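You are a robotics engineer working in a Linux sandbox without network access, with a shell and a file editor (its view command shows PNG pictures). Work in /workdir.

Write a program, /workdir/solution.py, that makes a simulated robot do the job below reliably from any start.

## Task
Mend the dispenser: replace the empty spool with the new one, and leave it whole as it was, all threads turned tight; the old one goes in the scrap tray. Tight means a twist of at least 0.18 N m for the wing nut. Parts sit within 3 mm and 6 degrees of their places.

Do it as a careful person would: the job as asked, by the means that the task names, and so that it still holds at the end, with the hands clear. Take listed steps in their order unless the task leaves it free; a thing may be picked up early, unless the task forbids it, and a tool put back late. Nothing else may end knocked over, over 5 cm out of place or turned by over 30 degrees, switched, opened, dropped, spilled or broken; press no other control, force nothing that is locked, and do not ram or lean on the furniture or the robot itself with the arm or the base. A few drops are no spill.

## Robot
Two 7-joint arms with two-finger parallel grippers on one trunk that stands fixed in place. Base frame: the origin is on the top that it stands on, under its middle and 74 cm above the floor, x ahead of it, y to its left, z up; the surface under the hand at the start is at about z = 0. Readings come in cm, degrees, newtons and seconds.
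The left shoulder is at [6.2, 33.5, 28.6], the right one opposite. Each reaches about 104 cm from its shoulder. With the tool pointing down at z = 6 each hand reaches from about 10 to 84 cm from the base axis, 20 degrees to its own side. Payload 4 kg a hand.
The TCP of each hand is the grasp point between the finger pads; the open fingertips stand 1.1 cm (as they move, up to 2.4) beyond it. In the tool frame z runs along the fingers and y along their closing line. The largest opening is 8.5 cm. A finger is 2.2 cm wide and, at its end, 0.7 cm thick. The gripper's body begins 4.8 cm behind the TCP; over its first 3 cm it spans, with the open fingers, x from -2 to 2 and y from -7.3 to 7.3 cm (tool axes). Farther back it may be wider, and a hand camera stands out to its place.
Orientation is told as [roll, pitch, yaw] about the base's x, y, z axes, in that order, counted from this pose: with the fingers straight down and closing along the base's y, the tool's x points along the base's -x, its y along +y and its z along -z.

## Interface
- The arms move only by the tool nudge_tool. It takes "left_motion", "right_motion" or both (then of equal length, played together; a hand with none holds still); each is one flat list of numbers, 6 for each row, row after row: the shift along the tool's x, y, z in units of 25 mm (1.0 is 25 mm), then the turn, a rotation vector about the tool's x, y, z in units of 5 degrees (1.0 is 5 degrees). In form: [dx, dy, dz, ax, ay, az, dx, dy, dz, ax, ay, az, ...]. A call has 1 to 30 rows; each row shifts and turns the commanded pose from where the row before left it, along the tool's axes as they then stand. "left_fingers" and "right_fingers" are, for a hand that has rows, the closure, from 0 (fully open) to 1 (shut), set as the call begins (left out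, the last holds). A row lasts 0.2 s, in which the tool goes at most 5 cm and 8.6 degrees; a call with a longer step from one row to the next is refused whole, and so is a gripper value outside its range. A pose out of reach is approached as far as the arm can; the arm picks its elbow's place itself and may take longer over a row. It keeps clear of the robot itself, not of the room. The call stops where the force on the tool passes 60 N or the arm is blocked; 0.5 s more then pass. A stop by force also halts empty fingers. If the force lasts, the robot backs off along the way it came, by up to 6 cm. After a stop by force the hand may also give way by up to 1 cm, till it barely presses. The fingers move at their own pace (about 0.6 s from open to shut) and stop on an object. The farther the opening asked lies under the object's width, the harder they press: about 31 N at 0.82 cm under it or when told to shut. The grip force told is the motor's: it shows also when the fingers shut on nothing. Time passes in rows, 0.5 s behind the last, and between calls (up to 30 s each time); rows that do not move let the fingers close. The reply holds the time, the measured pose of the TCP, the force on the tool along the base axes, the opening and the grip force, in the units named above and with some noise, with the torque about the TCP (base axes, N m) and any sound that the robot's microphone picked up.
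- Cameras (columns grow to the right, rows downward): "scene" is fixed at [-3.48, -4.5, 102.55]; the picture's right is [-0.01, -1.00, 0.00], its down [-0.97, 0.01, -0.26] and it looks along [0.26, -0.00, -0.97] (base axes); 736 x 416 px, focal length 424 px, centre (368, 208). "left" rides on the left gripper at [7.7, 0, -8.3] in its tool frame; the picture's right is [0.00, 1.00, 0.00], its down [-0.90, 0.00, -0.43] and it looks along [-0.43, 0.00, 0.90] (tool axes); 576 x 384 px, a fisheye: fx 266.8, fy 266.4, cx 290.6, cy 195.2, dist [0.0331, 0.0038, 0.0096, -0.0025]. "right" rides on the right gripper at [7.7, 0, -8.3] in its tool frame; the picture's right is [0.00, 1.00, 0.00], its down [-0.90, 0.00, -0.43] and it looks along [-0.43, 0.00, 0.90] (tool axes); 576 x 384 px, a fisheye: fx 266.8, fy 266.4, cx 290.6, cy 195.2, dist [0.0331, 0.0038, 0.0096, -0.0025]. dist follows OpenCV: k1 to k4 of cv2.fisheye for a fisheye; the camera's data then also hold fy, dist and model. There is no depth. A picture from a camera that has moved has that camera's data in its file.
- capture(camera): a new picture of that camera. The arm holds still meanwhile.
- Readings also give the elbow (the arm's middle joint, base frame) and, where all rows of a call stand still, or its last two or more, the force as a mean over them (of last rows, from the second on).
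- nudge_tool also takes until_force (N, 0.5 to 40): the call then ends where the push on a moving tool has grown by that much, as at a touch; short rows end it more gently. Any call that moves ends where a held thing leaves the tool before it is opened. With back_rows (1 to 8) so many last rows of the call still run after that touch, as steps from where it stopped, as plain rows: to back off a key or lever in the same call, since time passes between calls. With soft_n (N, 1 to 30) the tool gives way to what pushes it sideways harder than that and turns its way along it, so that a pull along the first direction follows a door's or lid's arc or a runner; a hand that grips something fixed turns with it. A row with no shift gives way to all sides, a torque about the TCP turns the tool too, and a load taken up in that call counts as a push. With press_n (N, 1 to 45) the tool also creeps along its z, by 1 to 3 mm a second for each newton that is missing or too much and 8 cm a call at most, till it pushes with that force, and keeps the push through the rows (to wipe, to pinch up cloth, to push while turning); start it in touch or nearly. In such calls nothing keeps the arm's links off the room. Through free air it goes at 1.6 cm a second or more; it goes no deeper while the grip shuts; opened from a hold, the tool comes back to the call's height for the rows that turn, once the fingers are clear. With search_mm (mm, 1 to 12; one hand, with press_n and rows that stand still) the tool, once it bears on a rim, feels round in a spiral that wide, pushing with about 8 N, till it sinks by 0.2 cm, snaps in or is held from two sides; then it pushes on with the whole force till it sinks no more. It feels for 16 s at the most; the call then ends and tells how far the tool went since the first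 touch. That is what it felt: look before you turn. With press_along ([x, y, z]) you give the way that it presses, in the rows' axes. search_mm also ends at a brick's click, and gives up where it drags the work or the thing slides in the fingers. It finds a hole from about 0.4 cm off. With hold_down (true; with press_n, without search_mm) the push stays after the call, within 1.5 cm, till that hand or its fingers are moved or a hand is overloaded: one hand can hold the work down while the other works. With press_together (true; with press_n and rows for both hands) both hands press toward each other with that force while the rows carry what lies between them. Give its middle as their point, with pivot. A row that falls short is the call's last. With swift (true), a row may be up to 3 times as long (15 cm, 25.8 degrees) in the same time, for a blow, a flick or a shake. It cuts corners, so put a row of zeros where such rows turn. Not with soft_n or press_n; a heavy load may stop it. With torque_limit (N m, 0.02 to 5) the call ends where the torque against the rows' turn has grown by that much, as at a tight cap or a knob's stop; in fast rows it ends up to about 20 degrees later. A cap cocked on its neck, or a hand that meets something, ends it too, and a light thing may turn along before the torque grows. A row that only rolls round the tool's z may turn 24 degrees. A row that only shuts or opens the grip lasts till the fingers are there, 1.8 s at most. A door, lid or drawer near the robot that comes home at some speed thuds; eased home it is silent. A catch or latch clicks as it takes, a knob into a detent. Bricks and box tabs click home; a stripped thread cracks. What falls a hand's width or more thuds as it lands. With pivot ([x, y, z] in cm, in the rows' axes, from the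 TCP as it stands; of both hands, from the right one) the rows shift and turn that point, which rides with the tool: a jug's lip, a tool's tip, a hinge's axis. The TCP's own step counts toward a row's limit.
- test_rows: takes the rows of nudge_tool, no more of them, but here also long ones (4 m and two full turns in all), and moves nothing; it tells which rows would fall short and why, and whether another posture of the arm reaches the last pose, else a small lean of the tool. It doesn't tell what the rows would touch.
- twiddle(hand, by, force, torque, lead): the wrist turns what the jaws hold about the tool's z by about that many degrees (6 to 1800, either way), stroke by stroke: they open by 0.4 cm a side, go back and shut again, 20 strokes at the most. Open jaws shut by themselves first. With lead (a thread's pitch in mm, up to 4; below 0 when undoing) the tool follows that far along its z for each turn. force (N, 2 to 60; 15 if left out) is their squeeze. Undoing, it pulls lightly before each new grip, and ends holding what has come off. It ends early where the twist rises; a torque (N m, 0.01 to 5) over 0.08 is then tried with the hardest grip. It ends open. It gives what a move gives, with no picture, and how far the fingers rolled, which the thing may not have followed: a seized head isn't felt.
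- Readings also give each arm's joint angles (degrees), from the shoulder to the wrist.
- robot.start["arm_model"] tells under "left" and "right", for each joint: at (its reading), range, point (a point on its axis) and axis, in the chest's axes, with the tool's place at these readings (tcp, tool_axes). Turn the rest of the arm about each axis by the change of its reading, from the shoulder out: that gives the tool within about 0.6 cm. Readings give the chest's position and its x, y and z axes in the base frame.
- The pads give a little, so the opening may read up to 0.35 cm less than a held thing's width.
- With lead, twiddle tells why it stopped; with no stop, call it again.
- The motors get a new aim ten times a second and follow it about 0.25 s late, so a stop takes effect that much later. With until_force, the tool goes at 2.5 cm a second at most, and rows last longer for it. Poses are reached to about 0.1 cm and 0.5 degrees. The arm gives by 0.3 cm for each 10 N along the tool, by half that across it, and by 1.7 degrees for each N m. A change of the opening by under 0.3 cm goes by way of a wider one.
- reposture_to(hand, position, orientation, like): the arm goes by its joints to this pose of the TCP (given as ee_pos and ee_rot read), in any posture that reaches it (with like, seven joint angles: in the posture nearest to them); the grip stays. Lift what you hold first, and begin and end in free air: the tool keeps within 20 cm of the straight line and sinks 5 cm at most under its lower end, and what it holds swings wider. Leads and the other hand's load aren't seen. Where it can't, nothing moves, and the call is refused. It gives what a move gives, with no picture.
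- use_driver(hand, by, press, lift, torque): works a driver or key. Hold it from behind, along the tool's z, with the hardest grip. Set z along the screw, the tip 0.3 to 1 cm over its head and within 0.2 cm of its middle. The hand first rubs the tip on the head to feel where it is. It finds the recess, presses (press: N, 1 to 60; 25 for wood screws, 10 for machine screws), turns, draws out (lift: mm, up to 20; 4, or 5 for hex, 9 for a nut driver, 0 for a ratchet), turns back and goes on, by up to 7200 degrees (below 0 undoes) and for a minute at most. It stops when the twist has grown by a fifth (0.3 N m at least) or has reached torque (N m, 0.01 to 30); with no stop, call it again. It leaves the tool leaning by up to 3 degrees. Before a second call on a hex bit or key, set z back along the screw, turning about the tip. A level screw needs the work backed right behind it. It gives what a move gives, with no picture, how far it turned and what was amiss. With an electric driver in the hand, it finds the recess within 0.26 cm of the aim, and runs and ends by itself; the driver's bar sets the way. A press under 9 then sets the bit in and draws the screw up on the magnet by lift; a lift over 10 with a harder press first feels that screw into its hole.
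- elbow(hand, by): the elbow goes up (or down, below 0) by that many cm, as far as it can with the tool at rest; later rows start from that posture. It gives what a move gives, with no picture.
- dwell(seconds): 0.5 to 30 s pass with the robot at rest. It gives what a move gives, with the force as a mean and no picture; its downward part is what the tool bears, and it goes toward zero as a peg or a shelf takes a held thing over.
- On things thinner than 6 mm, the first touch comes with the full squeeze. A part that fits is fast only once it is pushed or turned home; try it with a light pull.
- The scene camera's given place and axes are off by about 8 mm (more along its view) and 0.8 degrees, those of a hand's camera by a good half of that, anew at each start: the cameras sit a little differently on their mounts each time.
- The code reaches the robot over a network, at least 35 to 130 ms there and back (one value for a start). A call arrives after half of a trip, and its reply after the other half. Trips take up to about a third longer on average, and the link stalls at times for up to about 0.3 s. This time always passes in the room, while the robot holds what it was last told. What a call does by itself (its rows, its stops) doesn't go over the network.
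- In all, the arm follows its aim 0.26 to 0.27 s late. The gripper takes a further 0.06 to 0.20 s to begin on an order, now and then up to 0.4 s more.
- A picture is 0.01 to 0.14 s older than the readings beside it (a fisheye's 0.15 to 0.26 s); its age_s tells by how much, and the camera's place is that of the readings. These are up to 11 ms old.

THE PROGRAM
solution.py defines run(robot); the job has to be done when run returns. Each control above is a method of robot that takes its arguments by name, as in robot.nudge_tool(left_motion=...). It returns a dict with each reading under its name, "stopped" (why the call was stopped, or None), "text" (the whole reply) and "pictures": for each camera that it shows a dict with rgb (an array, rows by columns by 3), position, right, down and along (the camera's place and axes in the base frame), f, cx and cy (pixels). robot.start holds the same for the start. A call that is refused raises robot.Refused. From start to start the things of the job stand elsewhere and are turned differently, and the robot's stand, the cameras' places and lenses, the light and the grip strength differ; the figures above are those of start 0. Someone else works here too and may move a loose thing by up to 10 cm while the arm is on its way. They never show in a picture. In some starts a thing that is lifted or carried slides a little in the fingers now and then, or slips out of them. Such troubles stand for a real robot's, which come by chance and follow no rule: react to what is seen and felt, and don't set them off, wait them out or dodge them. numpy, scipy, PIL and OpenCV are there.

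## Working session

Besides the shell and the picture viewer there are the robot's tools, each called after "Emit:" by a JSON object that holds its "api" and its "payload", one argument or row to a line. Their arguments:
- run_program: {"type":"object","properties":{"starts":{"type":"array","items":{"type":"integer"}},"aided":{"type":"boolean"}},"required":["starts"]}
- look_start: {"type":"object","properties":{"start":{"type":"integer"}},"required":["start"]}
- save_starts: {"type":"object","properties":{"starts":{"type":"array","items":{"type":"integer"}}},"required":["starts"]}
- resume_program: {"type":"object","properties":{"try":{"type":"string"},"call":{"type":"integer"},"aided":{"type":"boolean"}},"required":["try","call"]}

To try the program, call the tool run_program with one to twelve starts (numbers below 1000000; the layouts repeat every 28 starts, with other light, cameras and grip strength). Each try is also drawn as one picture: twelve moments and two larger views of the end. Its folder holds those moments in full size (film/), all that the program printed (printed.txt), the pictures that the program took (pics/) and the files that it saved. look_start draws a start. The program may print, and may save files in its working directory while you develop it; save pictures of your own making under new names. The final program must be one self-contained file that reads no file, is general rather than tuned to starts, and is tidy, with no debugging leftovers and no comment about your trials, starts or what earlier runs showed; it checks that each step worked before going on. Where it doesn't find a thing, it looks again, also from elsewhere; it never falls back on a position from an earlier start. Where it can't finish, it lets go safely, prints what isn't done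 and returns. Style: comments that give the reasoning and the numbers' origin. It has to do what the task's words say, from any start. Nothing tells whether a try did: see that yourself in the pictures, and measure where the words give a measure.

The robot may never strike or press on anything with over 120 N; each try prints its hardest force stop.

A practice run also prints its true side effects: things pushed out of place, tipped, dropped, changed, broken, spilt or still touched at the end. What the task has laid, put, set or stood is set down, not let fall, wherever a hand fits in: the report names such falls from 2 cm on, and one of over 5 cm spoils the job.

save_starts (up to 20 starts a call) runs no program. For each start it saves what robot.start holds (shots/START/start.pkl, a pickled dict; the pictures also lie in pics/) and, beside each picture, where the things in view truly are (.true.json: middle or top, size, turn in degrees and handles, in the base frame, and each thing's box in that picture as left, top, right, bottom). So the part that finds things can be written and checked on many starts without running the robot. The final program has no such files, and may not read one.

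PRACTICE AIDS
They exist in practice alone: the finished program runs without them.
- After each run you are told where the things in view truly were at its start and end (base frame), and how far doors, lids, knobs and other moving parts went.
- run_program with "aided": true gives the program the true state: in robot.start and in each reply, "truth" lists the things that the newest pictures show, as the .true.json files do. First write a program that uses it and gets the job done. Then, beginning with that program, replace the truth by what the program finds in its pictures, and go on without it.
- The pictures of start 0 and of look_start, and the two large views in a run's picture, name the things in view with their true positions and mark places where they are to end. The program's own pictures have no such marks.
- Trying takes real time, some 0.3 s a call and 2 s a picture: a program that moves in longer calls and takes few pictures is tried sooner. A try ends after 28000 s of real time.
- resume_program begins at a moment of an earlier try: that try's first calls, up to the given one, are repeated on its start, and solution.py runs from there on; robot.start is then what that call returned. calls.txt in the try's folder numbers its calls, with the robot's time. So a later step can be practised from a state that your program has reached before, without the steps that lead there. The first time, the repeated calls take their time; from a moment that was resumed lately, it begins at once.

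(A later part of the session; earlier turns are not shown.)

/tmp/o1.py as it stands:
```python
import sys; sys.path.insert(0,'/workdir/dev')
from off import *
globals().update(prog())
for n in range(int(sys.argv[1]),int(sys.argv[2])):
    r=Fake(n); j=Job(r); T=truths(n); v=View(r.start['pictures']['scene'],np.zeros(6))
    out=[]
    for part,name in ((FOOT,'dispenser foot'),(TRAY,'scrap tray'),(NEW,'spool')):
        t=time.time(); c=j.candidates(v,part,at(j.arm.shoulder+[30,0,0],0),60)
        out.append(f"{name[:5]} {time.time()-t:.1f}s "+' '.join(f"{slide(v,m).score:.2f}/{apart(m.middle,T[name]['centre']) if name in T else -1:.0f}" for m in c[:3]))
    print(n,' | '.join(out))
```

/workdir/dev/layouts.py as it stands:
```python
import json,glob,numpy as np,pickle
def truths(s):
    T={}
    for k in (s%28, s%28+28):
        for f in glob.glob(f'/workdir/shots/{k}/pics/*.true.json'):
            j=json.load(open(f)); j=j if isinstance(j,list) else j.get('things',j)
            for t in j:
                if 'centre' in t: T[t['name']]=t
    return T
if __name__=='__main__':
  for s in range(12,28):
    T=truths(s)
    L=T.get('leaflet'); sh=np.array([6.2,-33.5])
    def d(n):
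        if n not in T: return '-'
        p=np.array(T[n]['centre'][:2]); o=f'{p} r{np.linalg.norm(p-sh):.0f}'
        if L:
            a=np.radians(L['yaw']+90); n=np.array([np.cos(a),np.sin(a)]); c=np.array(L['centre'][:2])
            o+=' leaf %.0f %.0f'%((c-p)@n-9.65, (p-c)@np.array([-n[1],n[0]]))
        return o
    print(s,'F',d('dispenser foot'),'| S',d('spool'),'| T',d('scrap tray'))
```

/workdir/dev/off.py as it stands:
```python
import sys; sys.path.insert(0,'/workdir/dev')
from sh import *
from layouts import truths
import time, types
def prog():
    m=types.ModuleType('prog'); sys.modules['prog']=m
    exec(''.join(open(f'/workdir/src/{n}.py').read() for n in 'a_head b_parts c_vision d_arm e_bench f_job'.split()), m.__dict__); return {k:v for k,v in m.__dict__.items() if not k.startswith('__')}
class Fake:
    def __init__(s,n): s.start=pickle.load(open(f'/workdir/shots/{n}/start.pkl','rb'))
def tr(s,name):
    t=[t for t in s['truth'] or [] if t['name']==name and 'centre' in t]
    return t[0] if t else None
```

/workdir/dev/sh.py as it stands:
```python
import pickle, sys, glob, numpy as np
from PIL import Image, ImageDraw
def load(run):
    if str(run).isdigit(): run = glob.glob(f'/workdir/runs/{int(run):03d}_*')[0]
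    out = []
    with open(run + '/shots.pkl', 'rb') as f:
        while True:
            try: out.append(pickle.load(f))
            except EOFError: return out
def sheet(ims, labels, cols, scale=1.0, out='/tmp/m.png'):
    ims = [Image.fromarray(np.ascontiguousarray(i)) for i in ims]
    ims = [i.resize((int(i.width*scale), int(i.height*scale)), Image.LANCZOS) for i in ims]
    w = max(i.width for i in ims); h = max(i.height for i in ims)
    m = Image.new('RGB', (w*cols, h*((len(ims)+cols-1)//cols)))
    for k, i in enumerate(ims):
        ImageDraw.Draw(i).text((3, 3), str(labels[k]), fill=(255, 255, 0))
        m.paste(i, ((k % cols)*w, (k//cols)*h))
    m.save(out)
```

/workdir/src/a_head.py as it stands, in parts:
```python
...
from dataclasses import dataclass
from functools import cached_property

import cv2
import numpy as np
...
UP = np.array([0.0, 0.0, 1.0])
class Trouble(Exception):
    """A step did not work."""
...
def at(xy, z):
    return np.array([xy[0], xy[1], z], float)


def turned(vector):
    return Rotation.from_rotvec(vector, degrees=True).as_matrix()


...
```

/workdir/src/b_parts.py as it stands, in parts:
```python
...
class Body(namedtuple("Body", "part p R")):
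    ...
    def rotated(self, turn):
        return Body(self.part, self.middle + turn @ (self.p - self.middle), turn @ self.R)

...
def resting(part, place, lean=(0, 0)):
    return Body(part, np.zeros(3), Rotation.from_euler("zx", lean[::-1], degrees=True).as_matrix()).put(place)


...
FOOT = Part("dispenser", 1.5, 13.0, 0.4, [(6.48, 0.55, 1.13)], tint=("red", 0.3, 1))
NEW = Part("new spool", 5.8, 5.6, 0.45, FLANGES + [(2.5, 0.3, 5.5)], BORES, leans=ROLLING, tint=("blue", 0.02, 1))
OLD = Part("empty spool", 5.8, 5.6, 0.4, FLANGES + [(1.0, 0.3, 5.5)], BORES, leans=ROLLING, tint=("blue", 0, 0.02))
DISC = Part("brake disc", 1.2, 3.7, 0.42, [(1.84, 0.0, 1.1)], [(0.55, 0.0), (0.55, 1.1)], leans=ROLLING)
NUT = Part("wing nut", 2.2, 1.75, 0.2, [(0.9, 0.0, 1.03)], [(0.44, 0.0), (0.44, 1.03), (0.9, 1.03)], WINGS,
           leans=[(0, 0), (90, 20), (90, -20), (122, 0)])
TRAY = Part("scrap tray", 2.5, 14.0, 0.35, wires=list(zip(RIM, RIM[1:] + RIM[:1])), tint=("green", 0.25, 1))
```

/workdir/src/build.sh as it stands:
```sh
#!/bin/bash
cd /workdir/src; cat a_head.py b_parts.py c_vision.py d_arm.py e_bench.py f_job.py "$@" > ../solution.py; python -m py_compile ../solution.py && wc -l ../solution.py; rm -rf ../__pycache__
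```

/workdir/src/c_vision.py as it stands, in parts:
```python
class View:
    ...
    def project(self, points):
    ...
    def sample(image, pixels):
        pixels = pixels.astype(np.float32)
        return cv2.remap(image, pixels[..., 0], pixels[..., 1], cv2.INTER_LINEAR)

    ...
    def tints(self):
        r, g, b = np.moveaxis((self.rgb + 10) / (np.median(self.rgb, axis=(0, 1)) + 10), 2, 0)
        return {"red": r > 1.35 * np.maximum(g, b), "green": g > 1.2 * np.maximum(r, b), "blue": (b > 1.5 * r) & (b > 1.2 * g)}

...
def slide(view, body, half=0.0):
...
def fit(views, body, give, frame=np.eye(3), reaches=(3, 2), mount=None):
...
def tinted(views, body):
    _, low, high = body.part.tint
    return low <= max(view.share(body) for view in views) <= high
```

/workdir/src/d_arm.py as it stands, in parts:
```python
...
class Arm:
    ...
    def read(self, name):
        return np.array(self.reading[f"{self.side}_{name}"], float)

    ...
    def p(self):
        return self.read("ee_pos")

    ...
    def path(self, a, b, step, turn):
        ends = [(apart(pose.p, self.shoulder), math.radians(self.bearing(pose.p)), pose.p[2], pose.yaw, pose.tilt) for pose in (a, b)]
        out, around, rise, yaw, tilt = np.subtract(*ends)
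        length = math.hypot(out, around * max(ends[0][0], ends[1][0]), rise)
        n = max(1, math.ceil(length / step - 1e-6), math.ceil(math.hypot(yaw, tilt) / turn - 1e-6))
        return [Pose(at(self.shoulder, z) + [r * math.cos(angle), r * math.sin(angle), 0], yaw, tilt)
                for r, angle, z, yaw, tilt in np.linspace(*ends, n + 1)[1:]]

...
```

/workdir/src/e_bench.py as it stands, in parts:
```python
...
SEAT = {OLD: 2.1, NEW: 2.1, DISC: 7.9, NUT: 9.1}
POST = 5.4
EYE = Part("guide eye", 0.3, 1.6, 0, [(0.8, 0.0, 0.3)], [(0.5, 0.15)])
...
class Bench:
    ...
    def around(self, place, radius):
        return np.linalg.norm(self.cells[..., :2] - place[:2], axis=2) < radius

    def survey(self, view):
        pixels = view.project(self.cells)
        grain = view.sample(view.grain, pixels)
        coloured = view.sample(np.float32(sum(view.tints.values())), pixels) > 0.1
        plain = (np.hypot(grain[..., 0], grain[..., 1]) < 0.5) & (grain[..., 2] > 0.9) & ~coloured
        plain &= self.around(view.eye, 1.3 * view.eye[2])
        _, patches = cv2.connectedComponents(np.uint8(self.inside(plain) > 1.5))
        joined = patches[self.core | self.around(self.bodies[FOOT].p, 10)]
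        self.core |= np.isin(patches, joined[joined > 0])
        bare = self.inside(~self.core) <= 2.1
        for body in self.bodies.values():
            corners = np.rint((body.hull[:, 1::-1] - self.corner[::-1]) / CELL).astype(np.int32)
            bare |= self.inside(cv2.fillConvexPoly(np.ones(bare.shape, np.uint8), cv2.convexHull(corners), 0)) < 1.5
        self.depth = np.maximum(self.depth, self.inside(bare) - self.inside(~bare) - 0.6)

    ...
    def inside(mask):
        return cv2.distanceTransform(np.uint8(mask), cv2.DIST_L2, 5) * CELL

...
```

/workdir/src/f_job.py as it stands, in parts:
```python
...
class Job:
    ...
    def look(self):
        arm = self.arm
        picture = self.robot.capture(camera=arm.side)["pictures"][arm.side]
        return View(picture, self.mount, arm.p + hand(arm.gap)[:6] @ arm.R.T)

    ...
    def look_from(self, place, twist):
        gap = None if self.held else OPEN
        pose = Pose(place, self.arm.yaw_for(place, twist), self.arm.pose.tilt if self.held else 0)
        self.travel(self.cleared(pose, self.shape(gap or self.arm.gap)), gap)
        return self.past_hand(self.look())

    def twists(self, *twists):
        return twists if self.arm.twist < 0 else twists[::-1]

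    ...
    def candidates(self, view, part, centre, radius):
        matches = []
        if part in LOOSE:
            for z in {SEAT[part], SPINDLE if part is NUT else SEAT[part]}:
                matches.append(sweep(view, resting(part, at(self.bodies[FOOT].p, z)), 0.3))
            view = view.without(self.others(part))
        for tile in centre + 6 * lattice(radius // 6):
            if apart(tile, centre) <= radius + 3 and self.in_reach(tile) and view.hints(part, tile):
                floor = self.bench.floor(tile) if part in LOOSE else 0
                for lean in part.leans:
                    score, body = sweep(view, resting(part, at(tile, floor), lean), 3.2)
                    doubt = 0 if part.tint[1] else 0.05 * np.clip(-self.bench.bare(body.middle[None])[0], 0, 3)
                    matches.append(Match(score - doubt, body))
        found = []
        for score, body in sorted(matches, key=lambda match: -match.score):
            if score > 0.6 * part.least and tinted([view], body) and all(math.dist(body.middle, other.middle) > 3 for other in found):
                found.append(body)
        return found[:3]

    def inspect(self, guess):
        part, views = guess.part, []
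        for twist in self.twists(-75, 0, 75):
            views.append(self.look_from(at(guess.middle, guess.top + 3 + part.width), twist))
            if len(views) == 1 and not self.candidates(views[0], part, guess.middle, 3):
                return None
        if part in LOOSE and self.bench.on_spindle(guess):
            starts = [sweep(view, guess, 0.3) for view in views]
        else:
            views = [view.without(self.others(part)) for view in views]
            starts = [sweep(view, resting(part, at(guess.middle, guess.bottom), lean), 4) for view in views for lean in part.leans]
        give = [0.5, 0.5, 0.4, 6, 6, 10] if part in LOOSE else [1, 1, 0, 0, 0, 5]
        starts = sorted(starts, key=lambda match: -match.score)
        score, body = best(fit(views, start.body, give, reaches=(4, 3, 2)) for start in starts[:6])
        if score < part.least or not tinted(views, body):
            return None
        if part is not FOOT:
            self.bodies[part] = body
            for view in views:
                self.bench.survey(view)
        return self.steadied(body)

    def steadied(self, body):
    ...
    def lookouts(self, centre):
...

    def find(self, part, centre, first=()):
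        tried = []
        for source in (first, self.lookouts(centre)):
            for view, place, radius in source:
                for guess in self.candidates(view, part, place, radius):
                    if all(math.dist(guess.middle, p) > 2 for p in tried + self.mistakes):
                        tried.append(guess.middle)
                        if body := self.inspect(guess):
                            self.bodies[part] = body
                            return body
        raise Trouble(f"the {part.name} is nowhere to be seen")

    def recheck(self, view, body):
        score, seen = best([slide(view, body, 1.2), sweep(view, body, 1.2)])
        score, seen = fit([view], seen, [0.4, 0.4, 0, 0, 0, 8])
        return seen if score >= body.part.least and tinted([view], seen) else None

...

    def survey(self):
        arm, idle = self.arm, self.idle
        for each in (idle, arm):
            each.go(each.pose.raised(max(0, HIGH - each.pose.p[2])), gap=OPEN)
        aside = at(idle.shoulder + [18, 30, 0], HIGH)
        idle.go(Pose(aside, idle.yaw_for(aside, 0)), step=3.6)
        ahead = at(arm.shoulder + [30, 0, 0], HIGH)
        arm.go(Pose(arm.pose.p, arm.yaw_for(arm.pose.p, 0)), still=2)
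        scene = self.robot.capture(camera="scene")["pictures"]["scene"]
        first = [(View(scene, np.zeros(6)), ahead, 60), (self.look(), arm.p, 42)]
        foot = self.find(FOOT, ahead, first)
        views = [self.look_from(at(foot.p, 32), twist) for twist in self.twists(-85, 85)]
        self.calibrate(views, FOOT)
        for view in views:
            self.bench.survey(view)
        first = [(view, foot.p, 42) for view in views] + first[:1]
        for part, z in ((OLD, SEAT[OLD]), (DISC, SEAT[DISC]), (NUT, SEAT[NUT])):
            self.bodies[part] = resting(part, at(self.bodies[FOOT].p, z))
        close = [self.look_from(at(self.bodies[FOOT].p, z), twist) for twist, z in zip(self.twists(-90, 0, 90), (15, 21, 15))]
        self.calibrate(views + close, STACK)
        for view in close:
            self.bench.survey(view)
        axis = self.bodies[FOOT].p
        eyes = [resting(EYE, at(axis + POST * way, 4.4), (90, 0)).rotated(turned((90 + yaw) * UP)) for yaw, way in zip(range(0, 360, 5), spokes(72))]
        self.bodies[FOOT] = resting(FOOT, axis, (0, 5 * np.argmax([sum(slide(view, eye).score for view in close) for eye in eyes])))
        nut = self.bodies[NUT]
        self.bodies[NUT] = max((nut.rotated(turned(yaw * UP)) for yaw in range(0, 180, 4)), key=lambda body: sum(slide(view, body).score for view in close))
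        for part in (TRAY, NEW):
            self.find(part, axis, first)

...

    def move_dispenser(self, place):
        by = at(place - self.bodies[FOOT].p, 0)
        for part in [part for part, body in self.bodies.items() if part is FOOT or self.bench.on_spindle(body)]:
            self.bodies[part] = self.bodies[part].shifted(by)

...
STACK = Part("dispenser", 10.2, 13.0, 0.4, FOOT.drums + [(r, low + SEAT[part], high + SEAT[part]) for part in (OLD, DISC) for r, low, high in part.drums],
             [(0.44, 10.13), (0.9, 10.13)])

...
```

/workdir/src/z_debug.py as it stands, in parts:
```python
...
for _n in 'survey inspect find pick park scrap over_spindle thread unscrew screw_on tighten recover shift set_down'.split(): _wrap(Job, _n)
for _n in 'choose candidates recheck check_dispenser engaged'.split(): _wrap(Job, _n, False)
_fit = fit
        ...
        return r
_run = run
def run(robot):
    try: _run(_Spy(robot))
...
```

```bash
cd /workdir && sed -i 's/^    out=\[\]$/    out=[]; j.bodies[FOOT]=resting(FOOT,at(T["dispenser foot"]["centre"],0))/' /tmp/o1.py
(python /tmp/o1.py 0 14 > /tmp/a.txt & python /tmp/o1.py 14 28 > /tmp/b.txt; wait; cat /tmp/a.txt /tmp/b.txt) 2>&1 | tail -40
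```

```text
0 dispe 0.5s 0.72/0 0.62/32 0.56/32 | scrap 0.6s 0.65/0 0.26/8 | spool 0.3s 0.34/38
1 dispe 0.4s 0.77/1 0.54/18 | scrap 0.4s 0.38/1 0.29/5 | spool 0.7s 0.77/1 0.35/58
2 dispe 0.4s 0.53/3 0.41/29 0.33/32 | scrap 0.6s 0.66/2 0.42/9 0.28/8 | spool 0.9s 0.67/5 0.42/29 0.36/26
3 dispe 0.4s 0.76/0 0.54/30 0.52/53 | scrap 0.7s 0.54/0 0.40/7 0.24/6 | spool 0.7s 0.68/0 0.39/13 0.35/17
4 dispe 0.3s 0.68/2 0.42/41 0.37/42 | scrap 0.4s 0.66/3 0.35/1 0.31/6 | spool 0.5s 0.78/3 0.37/35
5 dispe 0.4s 0.63/2 0.27/67 | scrap 0.4s 0.74/-1 0.45/-1 0.43/-1 | spool 2.1s 0.81/1 0.50/38 0.34/55
6 dispe 0.3s 0.75/1 0.46/35 | scrap 0.4s 0.78/1 0.48/4 0.26/4 | spool 0.7s 0.76/1 0.31/63 0.27/34
7 dispe 0.4s 0.63/1 0.63/37 0.49/32 | scrap 0.6s 0.61/1 0.25/6 0.23/8 | spool 0.7s 0.72/2 0.31/50 0.31/14
8 dispe 0.4s 0.75/2 0.52/29 0.25/4 | scrap 0.6s 0.60/-1 0.30/-1 0.30/-1 | spool 0.6s 0.32/38
9 dispe 0.4s 0.83/1 0.50/47 0.48/46 | scrap 0.6s 0.75/2 0.27/9 | spool 0.8s 0.79/1 0.28/22 0.32/40
10 dispe 0.3s 0.72/1 0.61/28 | scrap 0.3s 0.69/1 0.24/8 0.22/2 | spool 0.8s 0.79/2 0.36/32 0.35/49
11 dispe 0.4s 0.73/2 0.41/47 0.36/41 | scrap 0.6s 0.66/1 0.25/7 0.24/7 | spool 0.8s 0.75/2 0.34/43
12 dispe 0.4s 0.71/28 0.70/3 0.45/20 | scrap 0.7s 0.71/2 0.29/8 0.27/7 | spool 1.1s 0.75/3 0.38/33 0.30/47
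13 dispe 0.4s 0.45/22 0.45/46 0.43/2 | scrap 0.6s 0.80/-1 0.43/-1 0.32/-1 | spool 1.4s 0.76/2 0.43/41 0.36/5
14 dispe 0.4s 0.64/29 0.46/1 0.38/54 | scrap 0.6s 0.70/-1 0.37/-1 0.28/-1 | spool 1.1s 0.50/1 0.34/39 0.31/55
15 dispe 0.4s 0.65/24 0.52/0 0.34/23 | scrap 0.4s 0.66/0 0.35/4 0.32/10 | spool 0.8s 0.84/0 0.44/36
16 dispe 0.3s 0.83/0 0.56/36 0.50/35 | scrap 0.5s 0.66/0 0.26/7 0.25/7 | spool 0.9s 0.76/0 0.33/19 0.29/15
17 dispe 0.4s 0.71/1 0.59/35 0.55/34 | scrap 0.6s 0.72/1 0.38/11 | spool 0.9s 0.80/1 0.34/48 0.33/40
18 dispe 0.3s 0.76/3 0.52/30 0.49/33 | scrap 0.5s 0.64/-1 0.40/-1 | spool 0.8s 0.77/3 0.42/29 0.42/35
19 dispe 0.4s 0.59/1 0.42/33 0.41/51 | scrap 0.6s 0.32/1 0.24/10 | spool 0.8s 0.76/1 0.44/14 0.33/2
20 dispe 0.4s 0.67/2 0.63/25 0.45/23 | scrap 0.4s 0.65/2 0.39/2 | spool 0.6s 0.83/2 0.47/50 0.40/33
21 dispe 0.3s 0.70/0 0.46/27 0.42/33 | scrap 0.6s 0.70/0 0.44/9 0.28/8 | spool 1.5s 0.81/0 0.41/42 0.30/57
22 dispe 0.3s 0.81/3 0.69/24 0.42/23 | scrap 0.5s 0.67/3 0.36/1 0.26/6 | spool 0.8s 0.78/3 0.38/40 0.32/48
23 dispe 0.4s 0.72/2 0.56/33 0.54/35 | scrap 0.5s 0.70/2 0.36/2 0.24/12 | spool 0.8s 0.79/1 0.33/37 0.29/34
24 dispe 0.4s 0.51/26 0.43/47 0.39/43 | scrap 0.5s 0.76/-1 0.41/-1 0.31/-1 | spool 1.2s 0.72/1 0.44/34 0.32/63
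25 dispe 0.3s 0.81/2 0.39/21 0.37/22 | scrap 0.5s 0.71/3 0.51/2 0.33/6 | spool 0.8s 0.79/2 0.43/34 0.31/30
26 dispe 0.4s 0.90/1 0.49/21 0.48/24 | scrap 0.5s 0.71/-1 0.61/-1 0.40/-1 | spool 1.1s 0.77/1 0.41/44 0.40/50
27 dispe 0.4s 0.68/0 0.55/21 0.48/23 | scrap 0.6s 0.67/1 0.31/7 0.25/8 | spool 1.4s 0.73/0 0.42/24 0.40/30
```

```bash
cd /workdir && python - <<'E'
s=open('src/f_job.py').read()
old=s[s.index("        first = [(View(scene"):s.index("    def move_dispenser(")]
new='''        overview = (View(scene, np.zeros(6)), ahead, 60)
        for guess in self.guesses(STACK, ahead, [overview, (self.look(), arm.p, 42)]):
            views = [self.look_from(at(guess.p, 32), twist) for twist in self.twists(-85, 0, 85)]
            self.mount[:] = 0
            if axis := self.calibrate(views, np.mean([slide(view, guess, 6).body.p for view in views], axis=0)):
                break
        self.bodies.update({part: resting(part, at(axis, SEAT.get(part, 0))) for part in (FOOT, OLD, DISC, NUT)})
        self.bench.survey(views)
        close = [self.look_from(at(axis, z), twist) for twist, z in zip(self.twists(-90, 0, 90), (15, 21, 15))]
        if not (axis := self.calibrate(views + close, axis)):
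            raise Trouble("the dispenser does not look as it should")
        self.move_dispenser(axis)
        self.bench.survey(close)
        eye = resting(EYE, at(axis, 4.4) + [POST, 0, 0], (90, 0)).rotated(turned(90 * UP))
        self.bodies[FOOT] = resting(FOOT, at(axis, 0), (0, bearing_of(close, eye, at(axis, 0))))
        self.bodies[NUT] = resting(NUT, at(axis, SEAT[NUT]), (0, bearing_of(close, self.bodies[NUT], at(axis, 0))))
        for part in (TRAY, NEW):
            self.find(part, at(axis, 0), [(view, at(axis, 0), 42) for view in views] + [overview])

    def calibrate(self, views, axis):
        for model, reaches in ((FOOT, (16, 8, 4)), (STACK, (4, 3, 2))):
            score, body = fit(views, resting(model, at(axis, 0)), [1, 1, 0, 0, 0, 0], reaches=reaches, mount=self.mount)
            axis = tuple(body.p[:2])
        return axis if score >= STACK.least and tinted(views, body) else None

'''
s=s.replace(old,new)
old=s[s.index("    def find("):s.index("    def recheck(")]
new='''    def guesses(self, part, centre, first):
        tried = []
        for view, place, radius in chain(first, self.lookouts(centre)):
            for guess in self.candidates(view, part, place, radius):
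                if all(math.dist(guess.middle, p) > 2 for p in tried + self.mistakes):
                    tried.append(guess.middle)
                    yield guess
        raise Trouble(f"the {part.name} is nowhere to be seen")

    def find(self, part, centre, first=()):
        return next(filter(None, map(self.inspect, self.guesses(part, centre, first))))

'''
s=s.replace(old,new)
s=s.replace('''        if part is not FOOT:
            self.bodies[part] = body
            for view in views:
                self.bench.survey(view)
        return self.steadied(body)
''','''        self.bodies[part] = self.steadied(body)
        self.bench.survey(views)
        return self.bodies[part]
''')
s=s.replace("self.bench.survey(view)\n                yield","self.bench.survey([view])\n                yield")
s=s.replace("by = at(place - self.bodies[FOOT].p, 0)","by = at(place, 0) - self.bodies[FOOT].p")
s=s.replace("             [(0.44, 10.13), (0.9, 10.13)])","             [(0.44, 10.13), (0.9, 10.13)], tint=(\"red\", 0.2, 1))")
s=s.replace("tile in centre + 6","tile in at(centre, 0) + 6")
open('src/f_job.py','w').write(s)
s=open('src/a_head.py').read()
s=s.replace("from functools import cached_property\n","from functools import cached_property\nfrom itertools import chain\n")
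open('src/a_head.py','w').write(s)
s=open('src/c_vision.py').read()
s+='''

def bearing_of(views, body, axis):
    def score(yaw):
        turn = turned(yaw * UP)
        return sum(slide(view, Body(body.part, axis + turn @ (body.p - axis), turn @ body.R)).score for view in views)

    return max(range(0, 360, 4), key=score)
'''
open('src/c_vision.py','w').write(s)
s=open('src/e_bench.py').read()
old=s[s.index("    def survey("):s.index("        bare = self.inside(~self.core)")]
new='''    def survey(self, views):
        for view in views:
            pixels = view.project(self.cells)
            grain = view.sample(view.grain, pixels)
            coloured = view.sample(np.float32(sum(view.tints.values())), pixels) > 0.1
            plain = (np.hypot(grain[..., 0], grain[..., 1]) < 0.5) & (grain[..., 2] > 0.9) & ~coloured
            plain &= self.around(view.eye, 1.3 * view.eye[2])
            _, patches = cv2.connectedComponents(np.uint8(self.inside(plain) > 1.5))
            joined = patches[self.core | self.around(self.bodies[FOOT].p, 10)]
            self.core |= np.isin(patches, joined[joined > 0])
'''
s=s.replace(old,new)
open('src/e_bench.py','w').write(s)
s=open('src/z_debug.py').read()
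s=s.replace("'choose candidates","'calibrate choose candidates")
s=s.replace("_run = run\n",'''_leave = Job.leave
def _leave2(self):
    b = self.bench; cv2.imwrite('bench.png', np.clip(128 + 12 * b.depth, 0, 255).astype(np.uint8)[::-1, ::-1]); _leave(self)
Job.leave = _leave2
_run = run
''')
open('src/z_debug.py','w').write(s)
E
src/build.sh z_debug.py
```

```text
1161 ../solution.py
```

Emit:
{"api": "run_program", "payload": {
  "starts": [0,5],
  "aided": true
}}

```text
start 0: the program ran to its end; ended at 81 s after 36 calls; force stops 0; side effects: none; picture: runs/019_start0/film.png
truly, at the start (base frame, cm): dispenser foot middle [26.6, -6.3, 4.9], turned -65.0 degrees; spool middle [12.0, -19.1, 2.9], turned -33.0 degrees; brake disc middle [26.6, -6.3, 8.5], turned -65.0 degrees; wing nut middle [26.6, -6.3, 10.2], turned -65.0 degrees; empty spool middle [26.6, -6.3, 5.0], turned -65.0 degrees; scrap tray top [28.5, 17.0, 0.4], turned -90.0 degrees; leaflet middle [51.1, -11.2, 13.3], turned -79.0 degrees; scrap tray middle [28.5, 17.0, 1.3], turned -90.0 degrees; strap buckle middle [28.0, 34.5, 0.7], turned -30.0 degrees
truly, at the end (base frame, cm): dispenser foot middle [26.6, -6.3, 4.9], turned -65.0 degrees; spool middle [12.0, -19.1, 2.9], turned -33.0 degrees; brake disc middle [26.6, -6.3, 8.5], turned -65.0 degrees; wing nut middle [26.6, -6.3, 10.2], turned -65.0 degrees; empty spool middle [26.6, -6.3, 5.0], turned -65.0 degrees; scrap tray top [28.5, 17.0, 0.4], turned -90.0 degrees; leaflet middle [51.1, -11.2, 13.3], turned -79.0 degrees; sample case middle [25.5, 58.0, 1.1], turned -90.0 degrees; wheel stopper middle [21.5, 74.5, 0.7], turned 60.0 degrees; case lid middle [41.5, 58.0, 2.5], turned -88.0 degrees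; ball stopper middle [21.5, 41.0, 1.1], turned -90.0 degrees; two-hole stopper middle [34.5, 41.5, 0.7], turned -55.0 degrees
Stopped: stopped in row 13 (right hand): the arm was blocked (forearm on something outside); the commanded pose is now the measured one. Not done: find the dispenser, the new spool and the scrap tray; take the wing nut off; take the brake disc off; put the empty spool in the scrap tray; put the new spool on; put the brake disc back; screw the wing nut on and tighten it

start 5: the program ran to its end; ended at 8 s after 4 calls; force stops 0; side effects: none; picture: runs/019_start5/film.png
truly, at the start (base frame, cm): dispenser foot middle [23.3, -58.6, 4.9], turned -139.0 degrees; spool middle [18.3, -75.7, 2.9], turned 116.0 degrees; brake disc middle [23.3, -58.6, 8.5], turned -139.0 degrees; wing nut middle [23.3, -58.6, 10.2], turned -139.0 degrees; empty spool middle [23.3, -58.6, 5.0], turned -139.0 degrees; scrap tray top [23.5, -33.0, 0.4], turned -90.0 degrees; stock carton middle [55.5, 10.0, 5.0], turned -93.0 degrees; case lid middle [36.5, 8.0, 2.5], turned -88.0 degrees; two-hole stopper middle [29.5, -8.5, 0.7], turned -55.0 degrees; leaflet middle [46.6, -48.6, 13.3], turned -87.0 degrees; strap buckle middle [23.0, -15.5, 0.7], turned -30.0 degrees
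truly, at the end (base frame, cm): dispenser foot middle [23.3, -58.6, 4.9], turned -139.0 degrees; spool middle [18.3, -75.7, 2.9], turned 116.0 degrees; brake disc middle [23.3, -58.6, 8.5], turned -139.0 degrees; wing nut middle [23.3, -58.6, 10.2], turned -139.0 degrees; empty spool middle [23.3, -58.6, 5.0], turned -139.0 degrees; scrap tray top [23.5, -33.0, 0.4], turned -90.0 degrees; stock carton middle [54.5, 37.0, 6.0], turned -88.0 degrees
Stopped: stopped in row 23 (left hand): the arm was blocked (hand on something outside); the commanded pose is now the measured one. Not done: find the dispenser, the new spool and the scrap tray; take the wing nut off; take the brake disc off; put the empty spool in the scrap tray; put the new spool on; put the brake disc back; screw the wing nut on and tighten it
```

```bash
cd /workdir && cut -c1-230 runs/019_start5/log.txt; cut -c1-230 runs/019_start0/log.txt
```

```text
> survey
 1 l n1 {'left_': 0.0} p 45.56 -6.21 38.32 r 0.0 0.0 0.0 F -1.1 -0.4 0.3 Tz -0.04 gap 8.53 q3,4,7 4 41 136 
 3 r n5 {'right': 0.0} p 20.86 -78.14 38.16 r 0.0 0.0 0.0 F 0.5 -0.6 0.0 Tz -0.03 gap 8.54 q3,4,7 26 65 -100 
 8 l n29  p 45.49 47.30 38.66 r 2.3 4.6 166.1 F 2.1 -3.5 -0.6 Tz -0.18 gap 8.46 q3,4,7 45 79 48  the left forearm leant on something, up to 24 N stopped in row 23 (left hand): the arm was blocked (hand on something outside)
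! survey Trouble('stopped in row 23 (left hand): the arm was blocked (hand on something outside); the commanded pose is now the measured one')
8 r n1  p 20.93 -78.11 38.13 r 0.0 0.0 0.0 F 0.0 0.5 0.1 Tz 0.0 gap 8.54 q3,4,7 26 65 -100 
> survey
 1 l n3 {'left_': 0.0} p 36.82 8.10 38.05 r -0.1 0.0 0.0 F 0.2 0.6 0.3 Tz -0.02 gap 8.5 q3,4,7 -18 80 138 
 2 r n2 {'right': 0.0} p 47.13 -27.24 38.02 r 0.1 -0.1 -0.1 F -0.2 -0.3 -0.2 Tz 0.0 gap 8.53 q3,4,7 -82 76 141 
 9 l n29  p 24.00 62.89 37.91 r 0.0 -0.1 -121.1 F -0.3 0.1 0.2 Tz 0.0 gap 8.5 q3,4,7 39 89 4 
 14 r n23  p 47.08 -27.11 37.92 r -0.1 0.0 -171.8 F 0.5 -0.8 0.0 Tz 0.01 gap 8.53 q3,4,7 -39 76 -10 
 pic 0 
 pic 0 
 < candidates vs dispenser [36.0 -33.0 38.0] 60 = (<dispenser 26.80 -6.26 5.10 h0 l0 err 0.20 0.04 tz 4.9 ty -65.0 tt 0>, <dispenser 49.37 -27.91 5.10 h0 l0 err 22.77 -21.61 tz 4.9 ty -65.0 tt 0>, <dispenser 48.91 -12.26 5.10 h0 l
 20 r n20 {'right': 0.0} p 26.75 -6.20 32.04 r -0.2 -0.1 -43.0 F -0.2 0.9 -0.3 Tz -0.03 gap 8.53 q3,4,7 -77 98 65 
 pic 1 
 24 r n15 {'right': 0.0} p 26.85 -6.13 31.93 r -0.1 0.1 -127.9 F 0.8 -0.3 0.7 Tz 0.02 gap 8.53 q3,4,7 -54 98 -9 
 pic 2 
 27 r n15 {'right': 0.0} p 26.84 -6.25 31.90 r -0.1 -0.1 147.2 F -0.2 0.2 -0.1 Tz -0.01 gap 8.53 q3,4,7 -41 98 -90 
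 pic 3 
  fit (v1, v2, v3) 0.80<dispenser 26.56 -6.26 0.75 h0 l0 err -0.04 0.04 tz 4.9 ty -65.0 tt 0> share 0.65 0.15 -0.02 1.17 0.10 0.05 0.03
  fit (v1, v2, v3) 0.79<dispenser 26.55 -6.27 5.10 h0 l0 err -0.05 0.03 tz 4.9 ty -65.0 tt 0> share 0.65 0.19 -0.19 1.14 0.34 0.10 -0.01
 < calibrate (v1, v2, v3) [26.5 -6.2 0.0] = (26.55, -6.27) [0.3s]
 31 r n10 {'right': 0.0} p 26.59 -6.24 14.89 r -0.1 -0.1 142.5 F 0.4 0.2 0.5 Tz -0.04 gap 8.53 q3,4,7 -37 119 -109 
 pic 4 
 35 r n15 {'right': 0.0} p 26.60 -6.23 21.10 r 0.2 0.1 -127.7 F -0.4 0.3 1.0 Tz -0.02 gap 8.53 q3,4,7 -68 112 -29 
 pic 5 
 39 r n15 {'right': 0.0} p 26.60 -6.28 15.00 r -0.1 0.2 -37.9 F 0.1 0.4 -0.6 Tz -0.02 gap 8.53 q3,4,7 -83 118 34 
 pic 6 
  fit (v1, v2, v3, v4) 0.80<dispenser 26.55 -6.26 0.75 h0 l0 err -0.05 0.04 tz 4.9 ty -65.0 tt 0> share 0.65 0.20 -0.23 1.13 0.41 0.13 0.02
  fit (v1, v2, v3, v4) 0.78<dispenser 26.54 -6.27 5.10 h0 l0 err -0.06 0.03 tz 4.9 ty -65.0 tt 0> share 0.65 0.22 -0.22 1.13 0.40 0.19 -0.09
 < calibrate (v1, v2, v3, v4) (26.55, -6.27) = (26.54, -6.27) [0.6s]
 > find scrap tray [26.5 -6.3 0.0] ((v1, [26.5 -6.3 0.0], 42), (v2, [26.5 -6.3 0.0], 42), (v3, [26.5 -6.3 0.0], 42), (vs, [36.0 -33.0 38.0], 60))
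  < candidates v1 scrap tray [26.5 -6.3 0.0] 42 = (<scrap tray 28.78 16.77 1.25 h0 l0 err 0.28 -0.23 tz 1.3 ty -90.0 tt 0>, <scrap tray 22.14 16.77 1.25 h0 l0 err -6.36 -0.23 tz 1.3 ty -90.0 tt 0>, <scrap tray 36.30 16.45 1.25 h0 
  > inspect <scrap tray 28.78 16.77 1.25 h0 l0 err 0.28 -0.23 tz 1.3 ty -90.0 tt 0>
   45 r n13 {'right': 0.0} p 28.81 16.80 20.56 r 0.1 -0.2 -39.5 F 0.1 0.3 1.0 Tz 0.01 gap 8.53 q3,4,7 -71 72 41 
   pic 7 
   < candidates v7 scrap tray [28.8 16.8 1.2] 3 = (<scrap tray 28.78 16.77 1.25 h0 l0 err 0.28 -0.23 tz 1.3 ty -90.0 tt 0>) [0.2s]
   48 r n13 {'right': 0.0} p 28.82 16.85 19.55 r 0.1 -0.2 -114.7 F 0.4 0.7 -0.4 Tz 0.01 gap 8.53 q3,4,7 -55 72 -27 
   pic 8 
   52 r n13 {'right': 0.0} p 28.76 16.78 21.05 r -0.1 0.1 170.3 F -0.2 0.0 -0.2 Tz 0.02 gap 8.53 q3,4,7 -40 72 -94 
   pic 9 
   fit (v7, v8, v9) 0.68<scrap tray 28.71 16.76 1.25 h0 l0 err 0.21 -0.24 tz 1.3 ty -90.0 tt 0> share 0.89 
   fit (v7, v8, v9) 0.68<scrap tray 28.72 16.76 1.25 h0 l0 err 0.22 -0.24 tz 1.3 ty -90.0 tt 0> share 0.89 
   fit (v7, v8, v9) 0.68<scrap tray 28.71 17.20 1.25 h-0 l0 err 0.21 0.20 tz 1.3 ty -90.0 tt 0> share 0.88 
  < inspect = <scrap tray 28.71 16.76 1.25 h0 l0 err 0.21 -0.24 tz 1.3 ty -90.0 tt 0> [1.5s]
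 < find = <scrap tray 28.71 16.76 1.25 h0 l0 err 0.21 -0.24 tz 1.3 ty -90.0 tt 0> [2.0s]
 > find new spool [26.5 -6.3 0.0] ((v1, [26.5 -6.3 0.0], 42), (v2, [26.5 -6.3 0.0], 42), (v3, [26.5 -6.3 0.0], 42), (vs, [36.0 -33.0 38.0], 60))
  < candidates v1 new spool [26.5 -6.3 0.0] 42 = (<new spool 12.05 -18.98 2.90 h0 l0 err 0.05 0.12 tz 2.9 ty -33.0 tt 0>, <new spool 49.34 -14.27 2.90 h0 l0 err 37.34 4.83 tz 2.9 ty -33.0 tt 0>, <new spool 45.25 -10.84 2.90 h0 l0 
  > inspect <new spool 12.05 -18.98 2.90 h0 l0 err 0.05 0.12 tz 2.9 ty -33.0 tt 0>
   58 r n18 {'right': 0.0} p 12.10 -18.90 33.78 r -0.2 0.1 171.4 F -0.3 0.7 0.1 Tz 0.02 gap 8.53 q3,4,7 -25 117 -47 
   pic 10 
   < candidates v10 new spool [12.1 -19.0 2.9] 3 = () [0.1s]
  > inspect <new spool 49.34 -14.27 2.90 h0 l0 err 37.34 4.83 tz 2.9 ty -33.0 tt 0>
   64 r n21 {'right': 0.0} p 49.34 -14.48 29.54 r 0.0 0.0 128.3 F 0.9 -0.7 0.6 Tz -0.03 gap 8.53 q3,4,7 -28 79 -85 
   pic 11 
   < candidates v11 new spool [49.3 -14.3 2.9] 3 = () [0.1s]
  > inspect <new spool 45.25 -10.84 2.90 h0 l0 err 33.25 8.26 tz 2.9 ty -33.0 tt 0>
   66 r n6 {'right': 0.0} p 45.24 -10.91 29.57 r 0.0 0.0 134.4 F -0.6 0.0 0.3 Tz 0.0 gap 8.53 q3,4,7 -30 83 -86 
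   pic 12 
   < candidates v12 new spool [45.3 -10.8 2.9] 3 = (<new spool 45.57 -11.48 2.81 h108 l90 err 33.57 7.62 tz 2.9 ty -33.0 tt 0>) [0.2s]
   69 r n13 {'right': 0.0} p 45.28 -10.84 22.96 r -0.1 -0.2 -150.9 F 0.2 0.4 -0.5 Tz -0.02 gap 8.53 q3,4,7 -48 90 -22 
   pic 13 
   73 r n13 {'right': 0.0} p 45.25 -11.01 29.48 r 0.1 -0.1 -75.7 F -0.9 -0.7 0.3 Tz 0.0 gap 8.53 q3,4,7 -69 82 46 
   pic 14 
   fit (v12, v13, v14) 0.22<new spool 45.50 -11.18 1.80 h113 l83 err 33.50 7.92 tz 2.9 ty -33.0 tt 0> share 0.05 
   fit (v12, v13, v14) 0.35<new spool 46.93 -13.57 3.25 h99 l93 err 34.93 5.53 tz 2.9 ty -33.0 tt 0> share 0.08 
   fit (v12, v13, v14) 0.28<new spool 46.15 -12.43 2.31 h110 l88 err 34.15 6.67 tz 2.9 ty -33.0 tt 0> share 0.08 
   fit (v12, v13, v14) 0.11<new spool 44.98 -8.62 3.59 h-3 l4 err 32.98 10.48 tz 2.9 ty -33.0 tt 0> share 0.00 
   fit (v12, v13, v14) 0.10<new spool 46.26 -12.37 2.90 h15 l4 err 34.26 6.73 tz 2.9 ty -33.0 tt 0> share 0.08 
   fit (v12, v13, v14) -0.01<new spool 45.73 -9.88 2.80 h1 l9 err 33.73 9.22 tz 2.9 ty -33.0 tt 0> share 0.02 
  < candidates v2 new spool [26.5 -6.3 0.0] 42 = (<new spool 12.05 -18.98 2.90 h0 l0 err 0.05 0.12 tz 2.9 ty -33.0 tt 0>, <new spool 68.86 -19.55 2.81 h84 l90 err 56.86 -0.45 tz 2.9 ty -33.0 tt 0>, <new spool 44.54 -14.01 2.81 h10
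  > inspect <new spool 68.86 -19.55 2.81 h84 l90 err 56.86 -0.45 tz 2.9 ty -33.0 tt 0>
   80 r n14 {'right': 0.0} p 62.38 -15.98 30.77 r -3.7 1.6 -88.7 F -7.1 -2.3 1.4 Tz -0.15 gap 8.37 q3,4,7 -56 40 58  the right forearm leant on something, up to 36 N stopped in row 13 : the arm was blocked (forearm on something ou
  ! inspect Trouble('stopped in row 13 (right hand): the arm was blocked (forearm on something outside); the commanded pose is now the measured one')
 ! find Trouble('stopped in row 13 (right hand): the arm was blocked (forearm on something outside); the commanded pose is now the measured one')
! survey Trouble('stopped in row 13 (right hand): the arm was blocked (forearm on something outside); the commanded pose is now the measured one')
81 r n1  p 62.48 -15.92 30.49 r -1.6 1.7 -88.8 F -2.4 -0.4 -1.7 Tz -0.07 gap 8.49 q3,4,7 -56 44 57 
```

View /workdir/runs/019_start0/film.png

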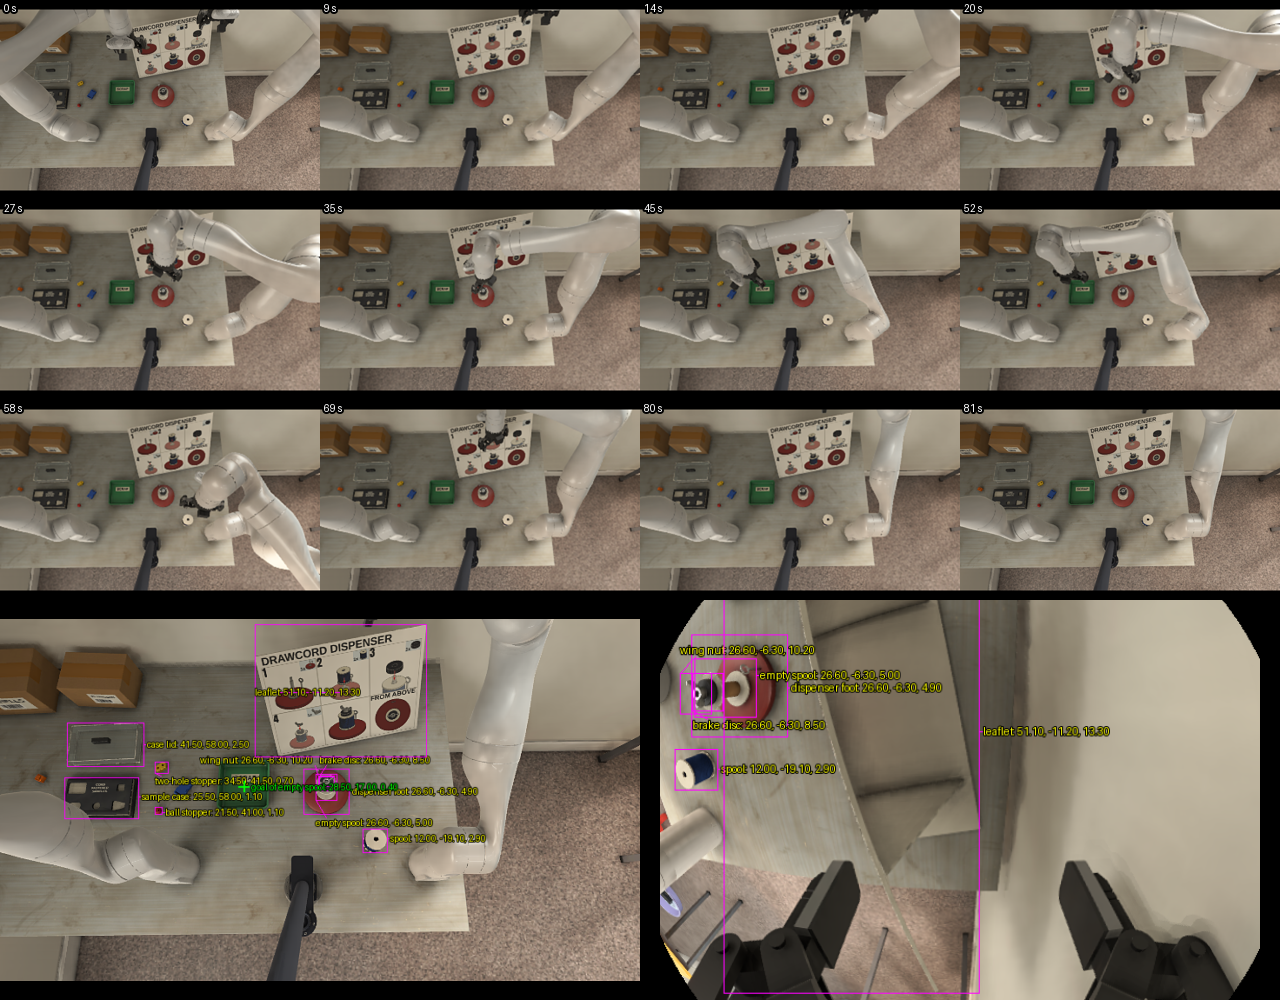

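View /workdir/runs/019_start5/film.png

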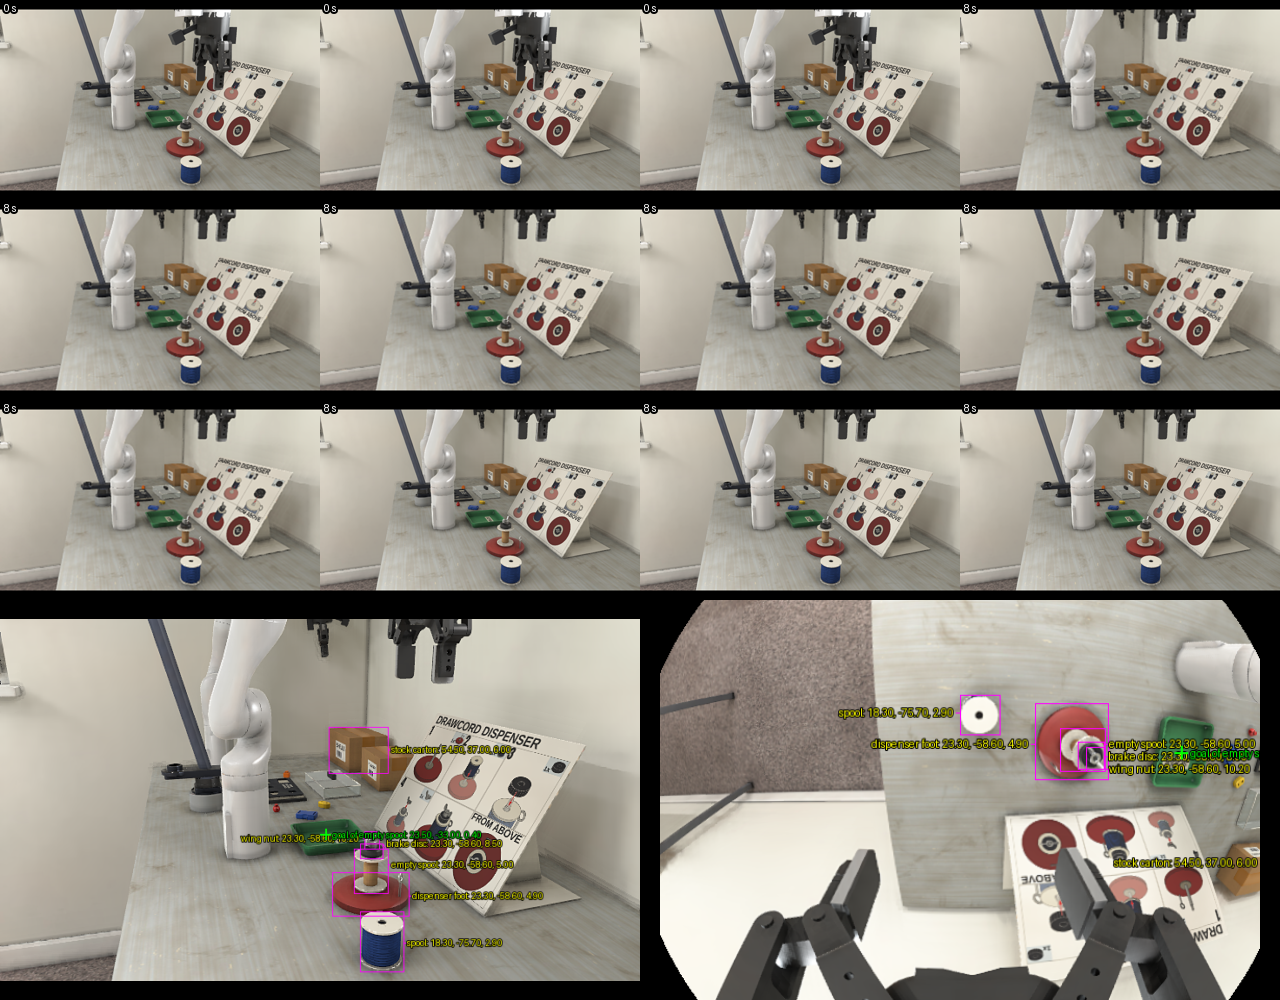

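```bash
cd /workdir && python - <<'E'
import sys; sys.path.insert(0,'dev')
from off import *
for n in range(0,40):
    r=Fake(n).start; T=truths(n)
    print(n, np.round(r['left_ee_pos']), np.round(r['right_ee_pos']), 'foot',T['dispenser foot']['centre'][:2], 'leaf', T['leaflet']['centre'][:2] if 'leaflet' in T else '', 'cart', T.get('stock carton',{}).get('centre'))
E
```

```text
0 [37.  8. 33.] [ 47. -27.  34.] foot [26.6, -6.3] leaf [51.1, -11.2] cart None
1 [54. -1. 32.] [ 44. -61.  31.] foot [27.3, -52.7] leaf [48.7, -44.8] cart [55.5, 15.0, 5.0]
2 [39. 24. 32.] [ 44. -14.  34.] foot [27.1, 3.1] leaf [59.4, 7.5] cart None
3 [46.  4. 38.] [ 46. -51.  29.] foot [22.9, -13.2] leaf [56.2, -5.8] cart None
4 [44. 31. 36.] [ 44. -14.  35.] foot [24.8, 2.8] leaf [60.9, 0.2] cart None
5 [46. -6. 38.] [ 21. -78.  28.] foot [23.3, -58.6] leaf [46.6, -48.6] cart [55.5, 10.0, 5.0]
6 [46. -6. 38.] [ 40. -62.  34.] foot [21.9, -52.1] leaf [53.8, -57.7] cart [60.5, 10.0, 5.0]
7 [54.  4. 30.] [ 50. -39.  34.] foot [24.1, -10.2] leaf [58.0, -15.6] cart None
8 [46. -4. 38.] [ 41. -57.  36.] foot [29.3, -52.0] leaf [51.2, -59.3] cart [55.5, 10.0, 5.0]
9 [37.  8. 38.] [ 47. -27.  32.] foot [20.8, -6.0] leaf [58.2, -20.6] cart None
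10 [46. -0. 38.] [ 37. -46.  33.] foot [34.6, -44.4] leaf [56.0, -52.6] cart [60.5, 15.0, 5.0]
11 [46.  5. 38.] [ 47. -41.  34.] foot [19.3, -11.4] leaf [56.7, -19.2] cart None
12 [45.  7. 37.] [ 46. -42.  32.] foot [34.4, -14.0] leaf [56.3, -14.6] cart None
13 [46. -5. 37.] [ 17. -66.  32.] foot [22.1, -56.0] leaf  cart [60.5, 10.0, 5.0]
14 [46. -3. 38.] [ 17. -66.  33.] foot [20.8, -53.7] leaf  cart [65.5, 10.0, 5.0]
15 [46. -0. 38.] [ 41. -48.  36.] foot [22.8, -47.5] leaf [49.4, -45.8] cart [55.5, 15.0, 5.0]
16 [45. -8. 36.] [ 46. -48.  29.] foot [23.7, -48.8] leaf [55.0, -54.3] cart [65.5, 15.0, 5.0]
17 [54.  8. 29.] [ 43. -33.  30.] foot [23.6, -5.1] leaf [60.7, 2.0] cart None
18 [46. -4. 38.] [ 44. -53.  33.] foot [24.7, -46.6] leaf [53.9, -54.1] cart [60.5, 20.0, 5.0]
19 [45. 11. 30.] [ 45. -31.  36.] foot [23.7, -5.2] leaf [52.9, -21.6] cart None
20 [54. -4. 28.] [ 39. -49.  30.] foot [30.2, -47.8] leaf [53.9, -51.8] cart [60.5, 15.0, 5.0]
21 [54. -3. 29.] [ 41. -47.  37.] foot [26.0, -43.7] leaf [56.3, -31.5] cart [60.5, 20.0, 5.0]
22 [46.  4. 38.] [ 46. -42.  37.] foot [37.6, -16.3] leaf [59.7, -13.5] cart None
23 [36. 10. 38.] [ 46. -28.  34.] foot [26.2, -3.1] leaf [61.4, 3.5] cart None
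24 [46. -2. 37.] [  7. -68.  37.] foot [17.2, -55.8] leaf  cart [55.5, 10.0, 5.0]
25 [45.  8. 37.] [ 32. -19.  38.] foot [39.0, -12.2] leaf [60.9, -7.0] cart None
26 [46. -4. 37.] [ 17. -66.  36.] foot [28.9, -56.7] leaf  cart [60.5, 5.0, 5.0]
27 [45. -7. 38.] [ 36. -51.  38.] foot [31.7, -48.3] leaf [55.8, -49.3] cart None
28 [36.  9. 35.] [ 47. -28.  32.] foot [26.6, -6.3] leaf [51.1, -11.2] cart None
29 [37. -7. 37.] [ 40. -50.  30.] foot [27.3, -52.7] leaf [48.7, -44.8] cart [55.5, 15.0, 5.0]
30 [39. 25. 38.] [ 44. -14.  30.] foot [27.1, 3.1] leaf [59.4, 7.5] cart None
31 [54.  5. 30.] [ 44. -45.  30.] foot [22.9, -13.2] leaf [56.2, -5.8] cart None
32 [45. 30. 27.] [ 44. -14.  30.] foot [24.8, 2.8] leaf [60.9, 0.2] cart None
33 [46. -2. 38.] [ 17. -66.  33.] foot [23.3, -58.6] leaf [46.6, -48.6] cart [55.5, 10.0, 5.0]
34 [46. -7. 38.] [ 40. -49.  38.] foot [21.9, -52.1] leaf [53.8, -57.7] cart [60.5, 10.0, 5.0]
35 [54.  2. 28.] [ 44. -32.  31.] foot [24.1, -10.2] leaf [58.0, -15.6] cart None
36 [46. -2. 36.] [ 40. -60.  36.] foot [29.3, -52.0] leaf [51.2, -59.3] cart [55.5, 10.0, 5.0]
37 [37.  9. 35.] [ 44. -31.  27.] foot [20.8, -6.0] leaf [58.2, -20.6] cart None
38 [46. -4. 38.] [ 41. -47.  31.] foot [34.6, -44.4] leaf [56.0, -52.6] cart [60.5, 15.0, 5.0]
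39 [54.  2. 29.] [ 46. -38.  34.] foot [19.3, -11.4] leaf [56.7, -19.2] cart None
```

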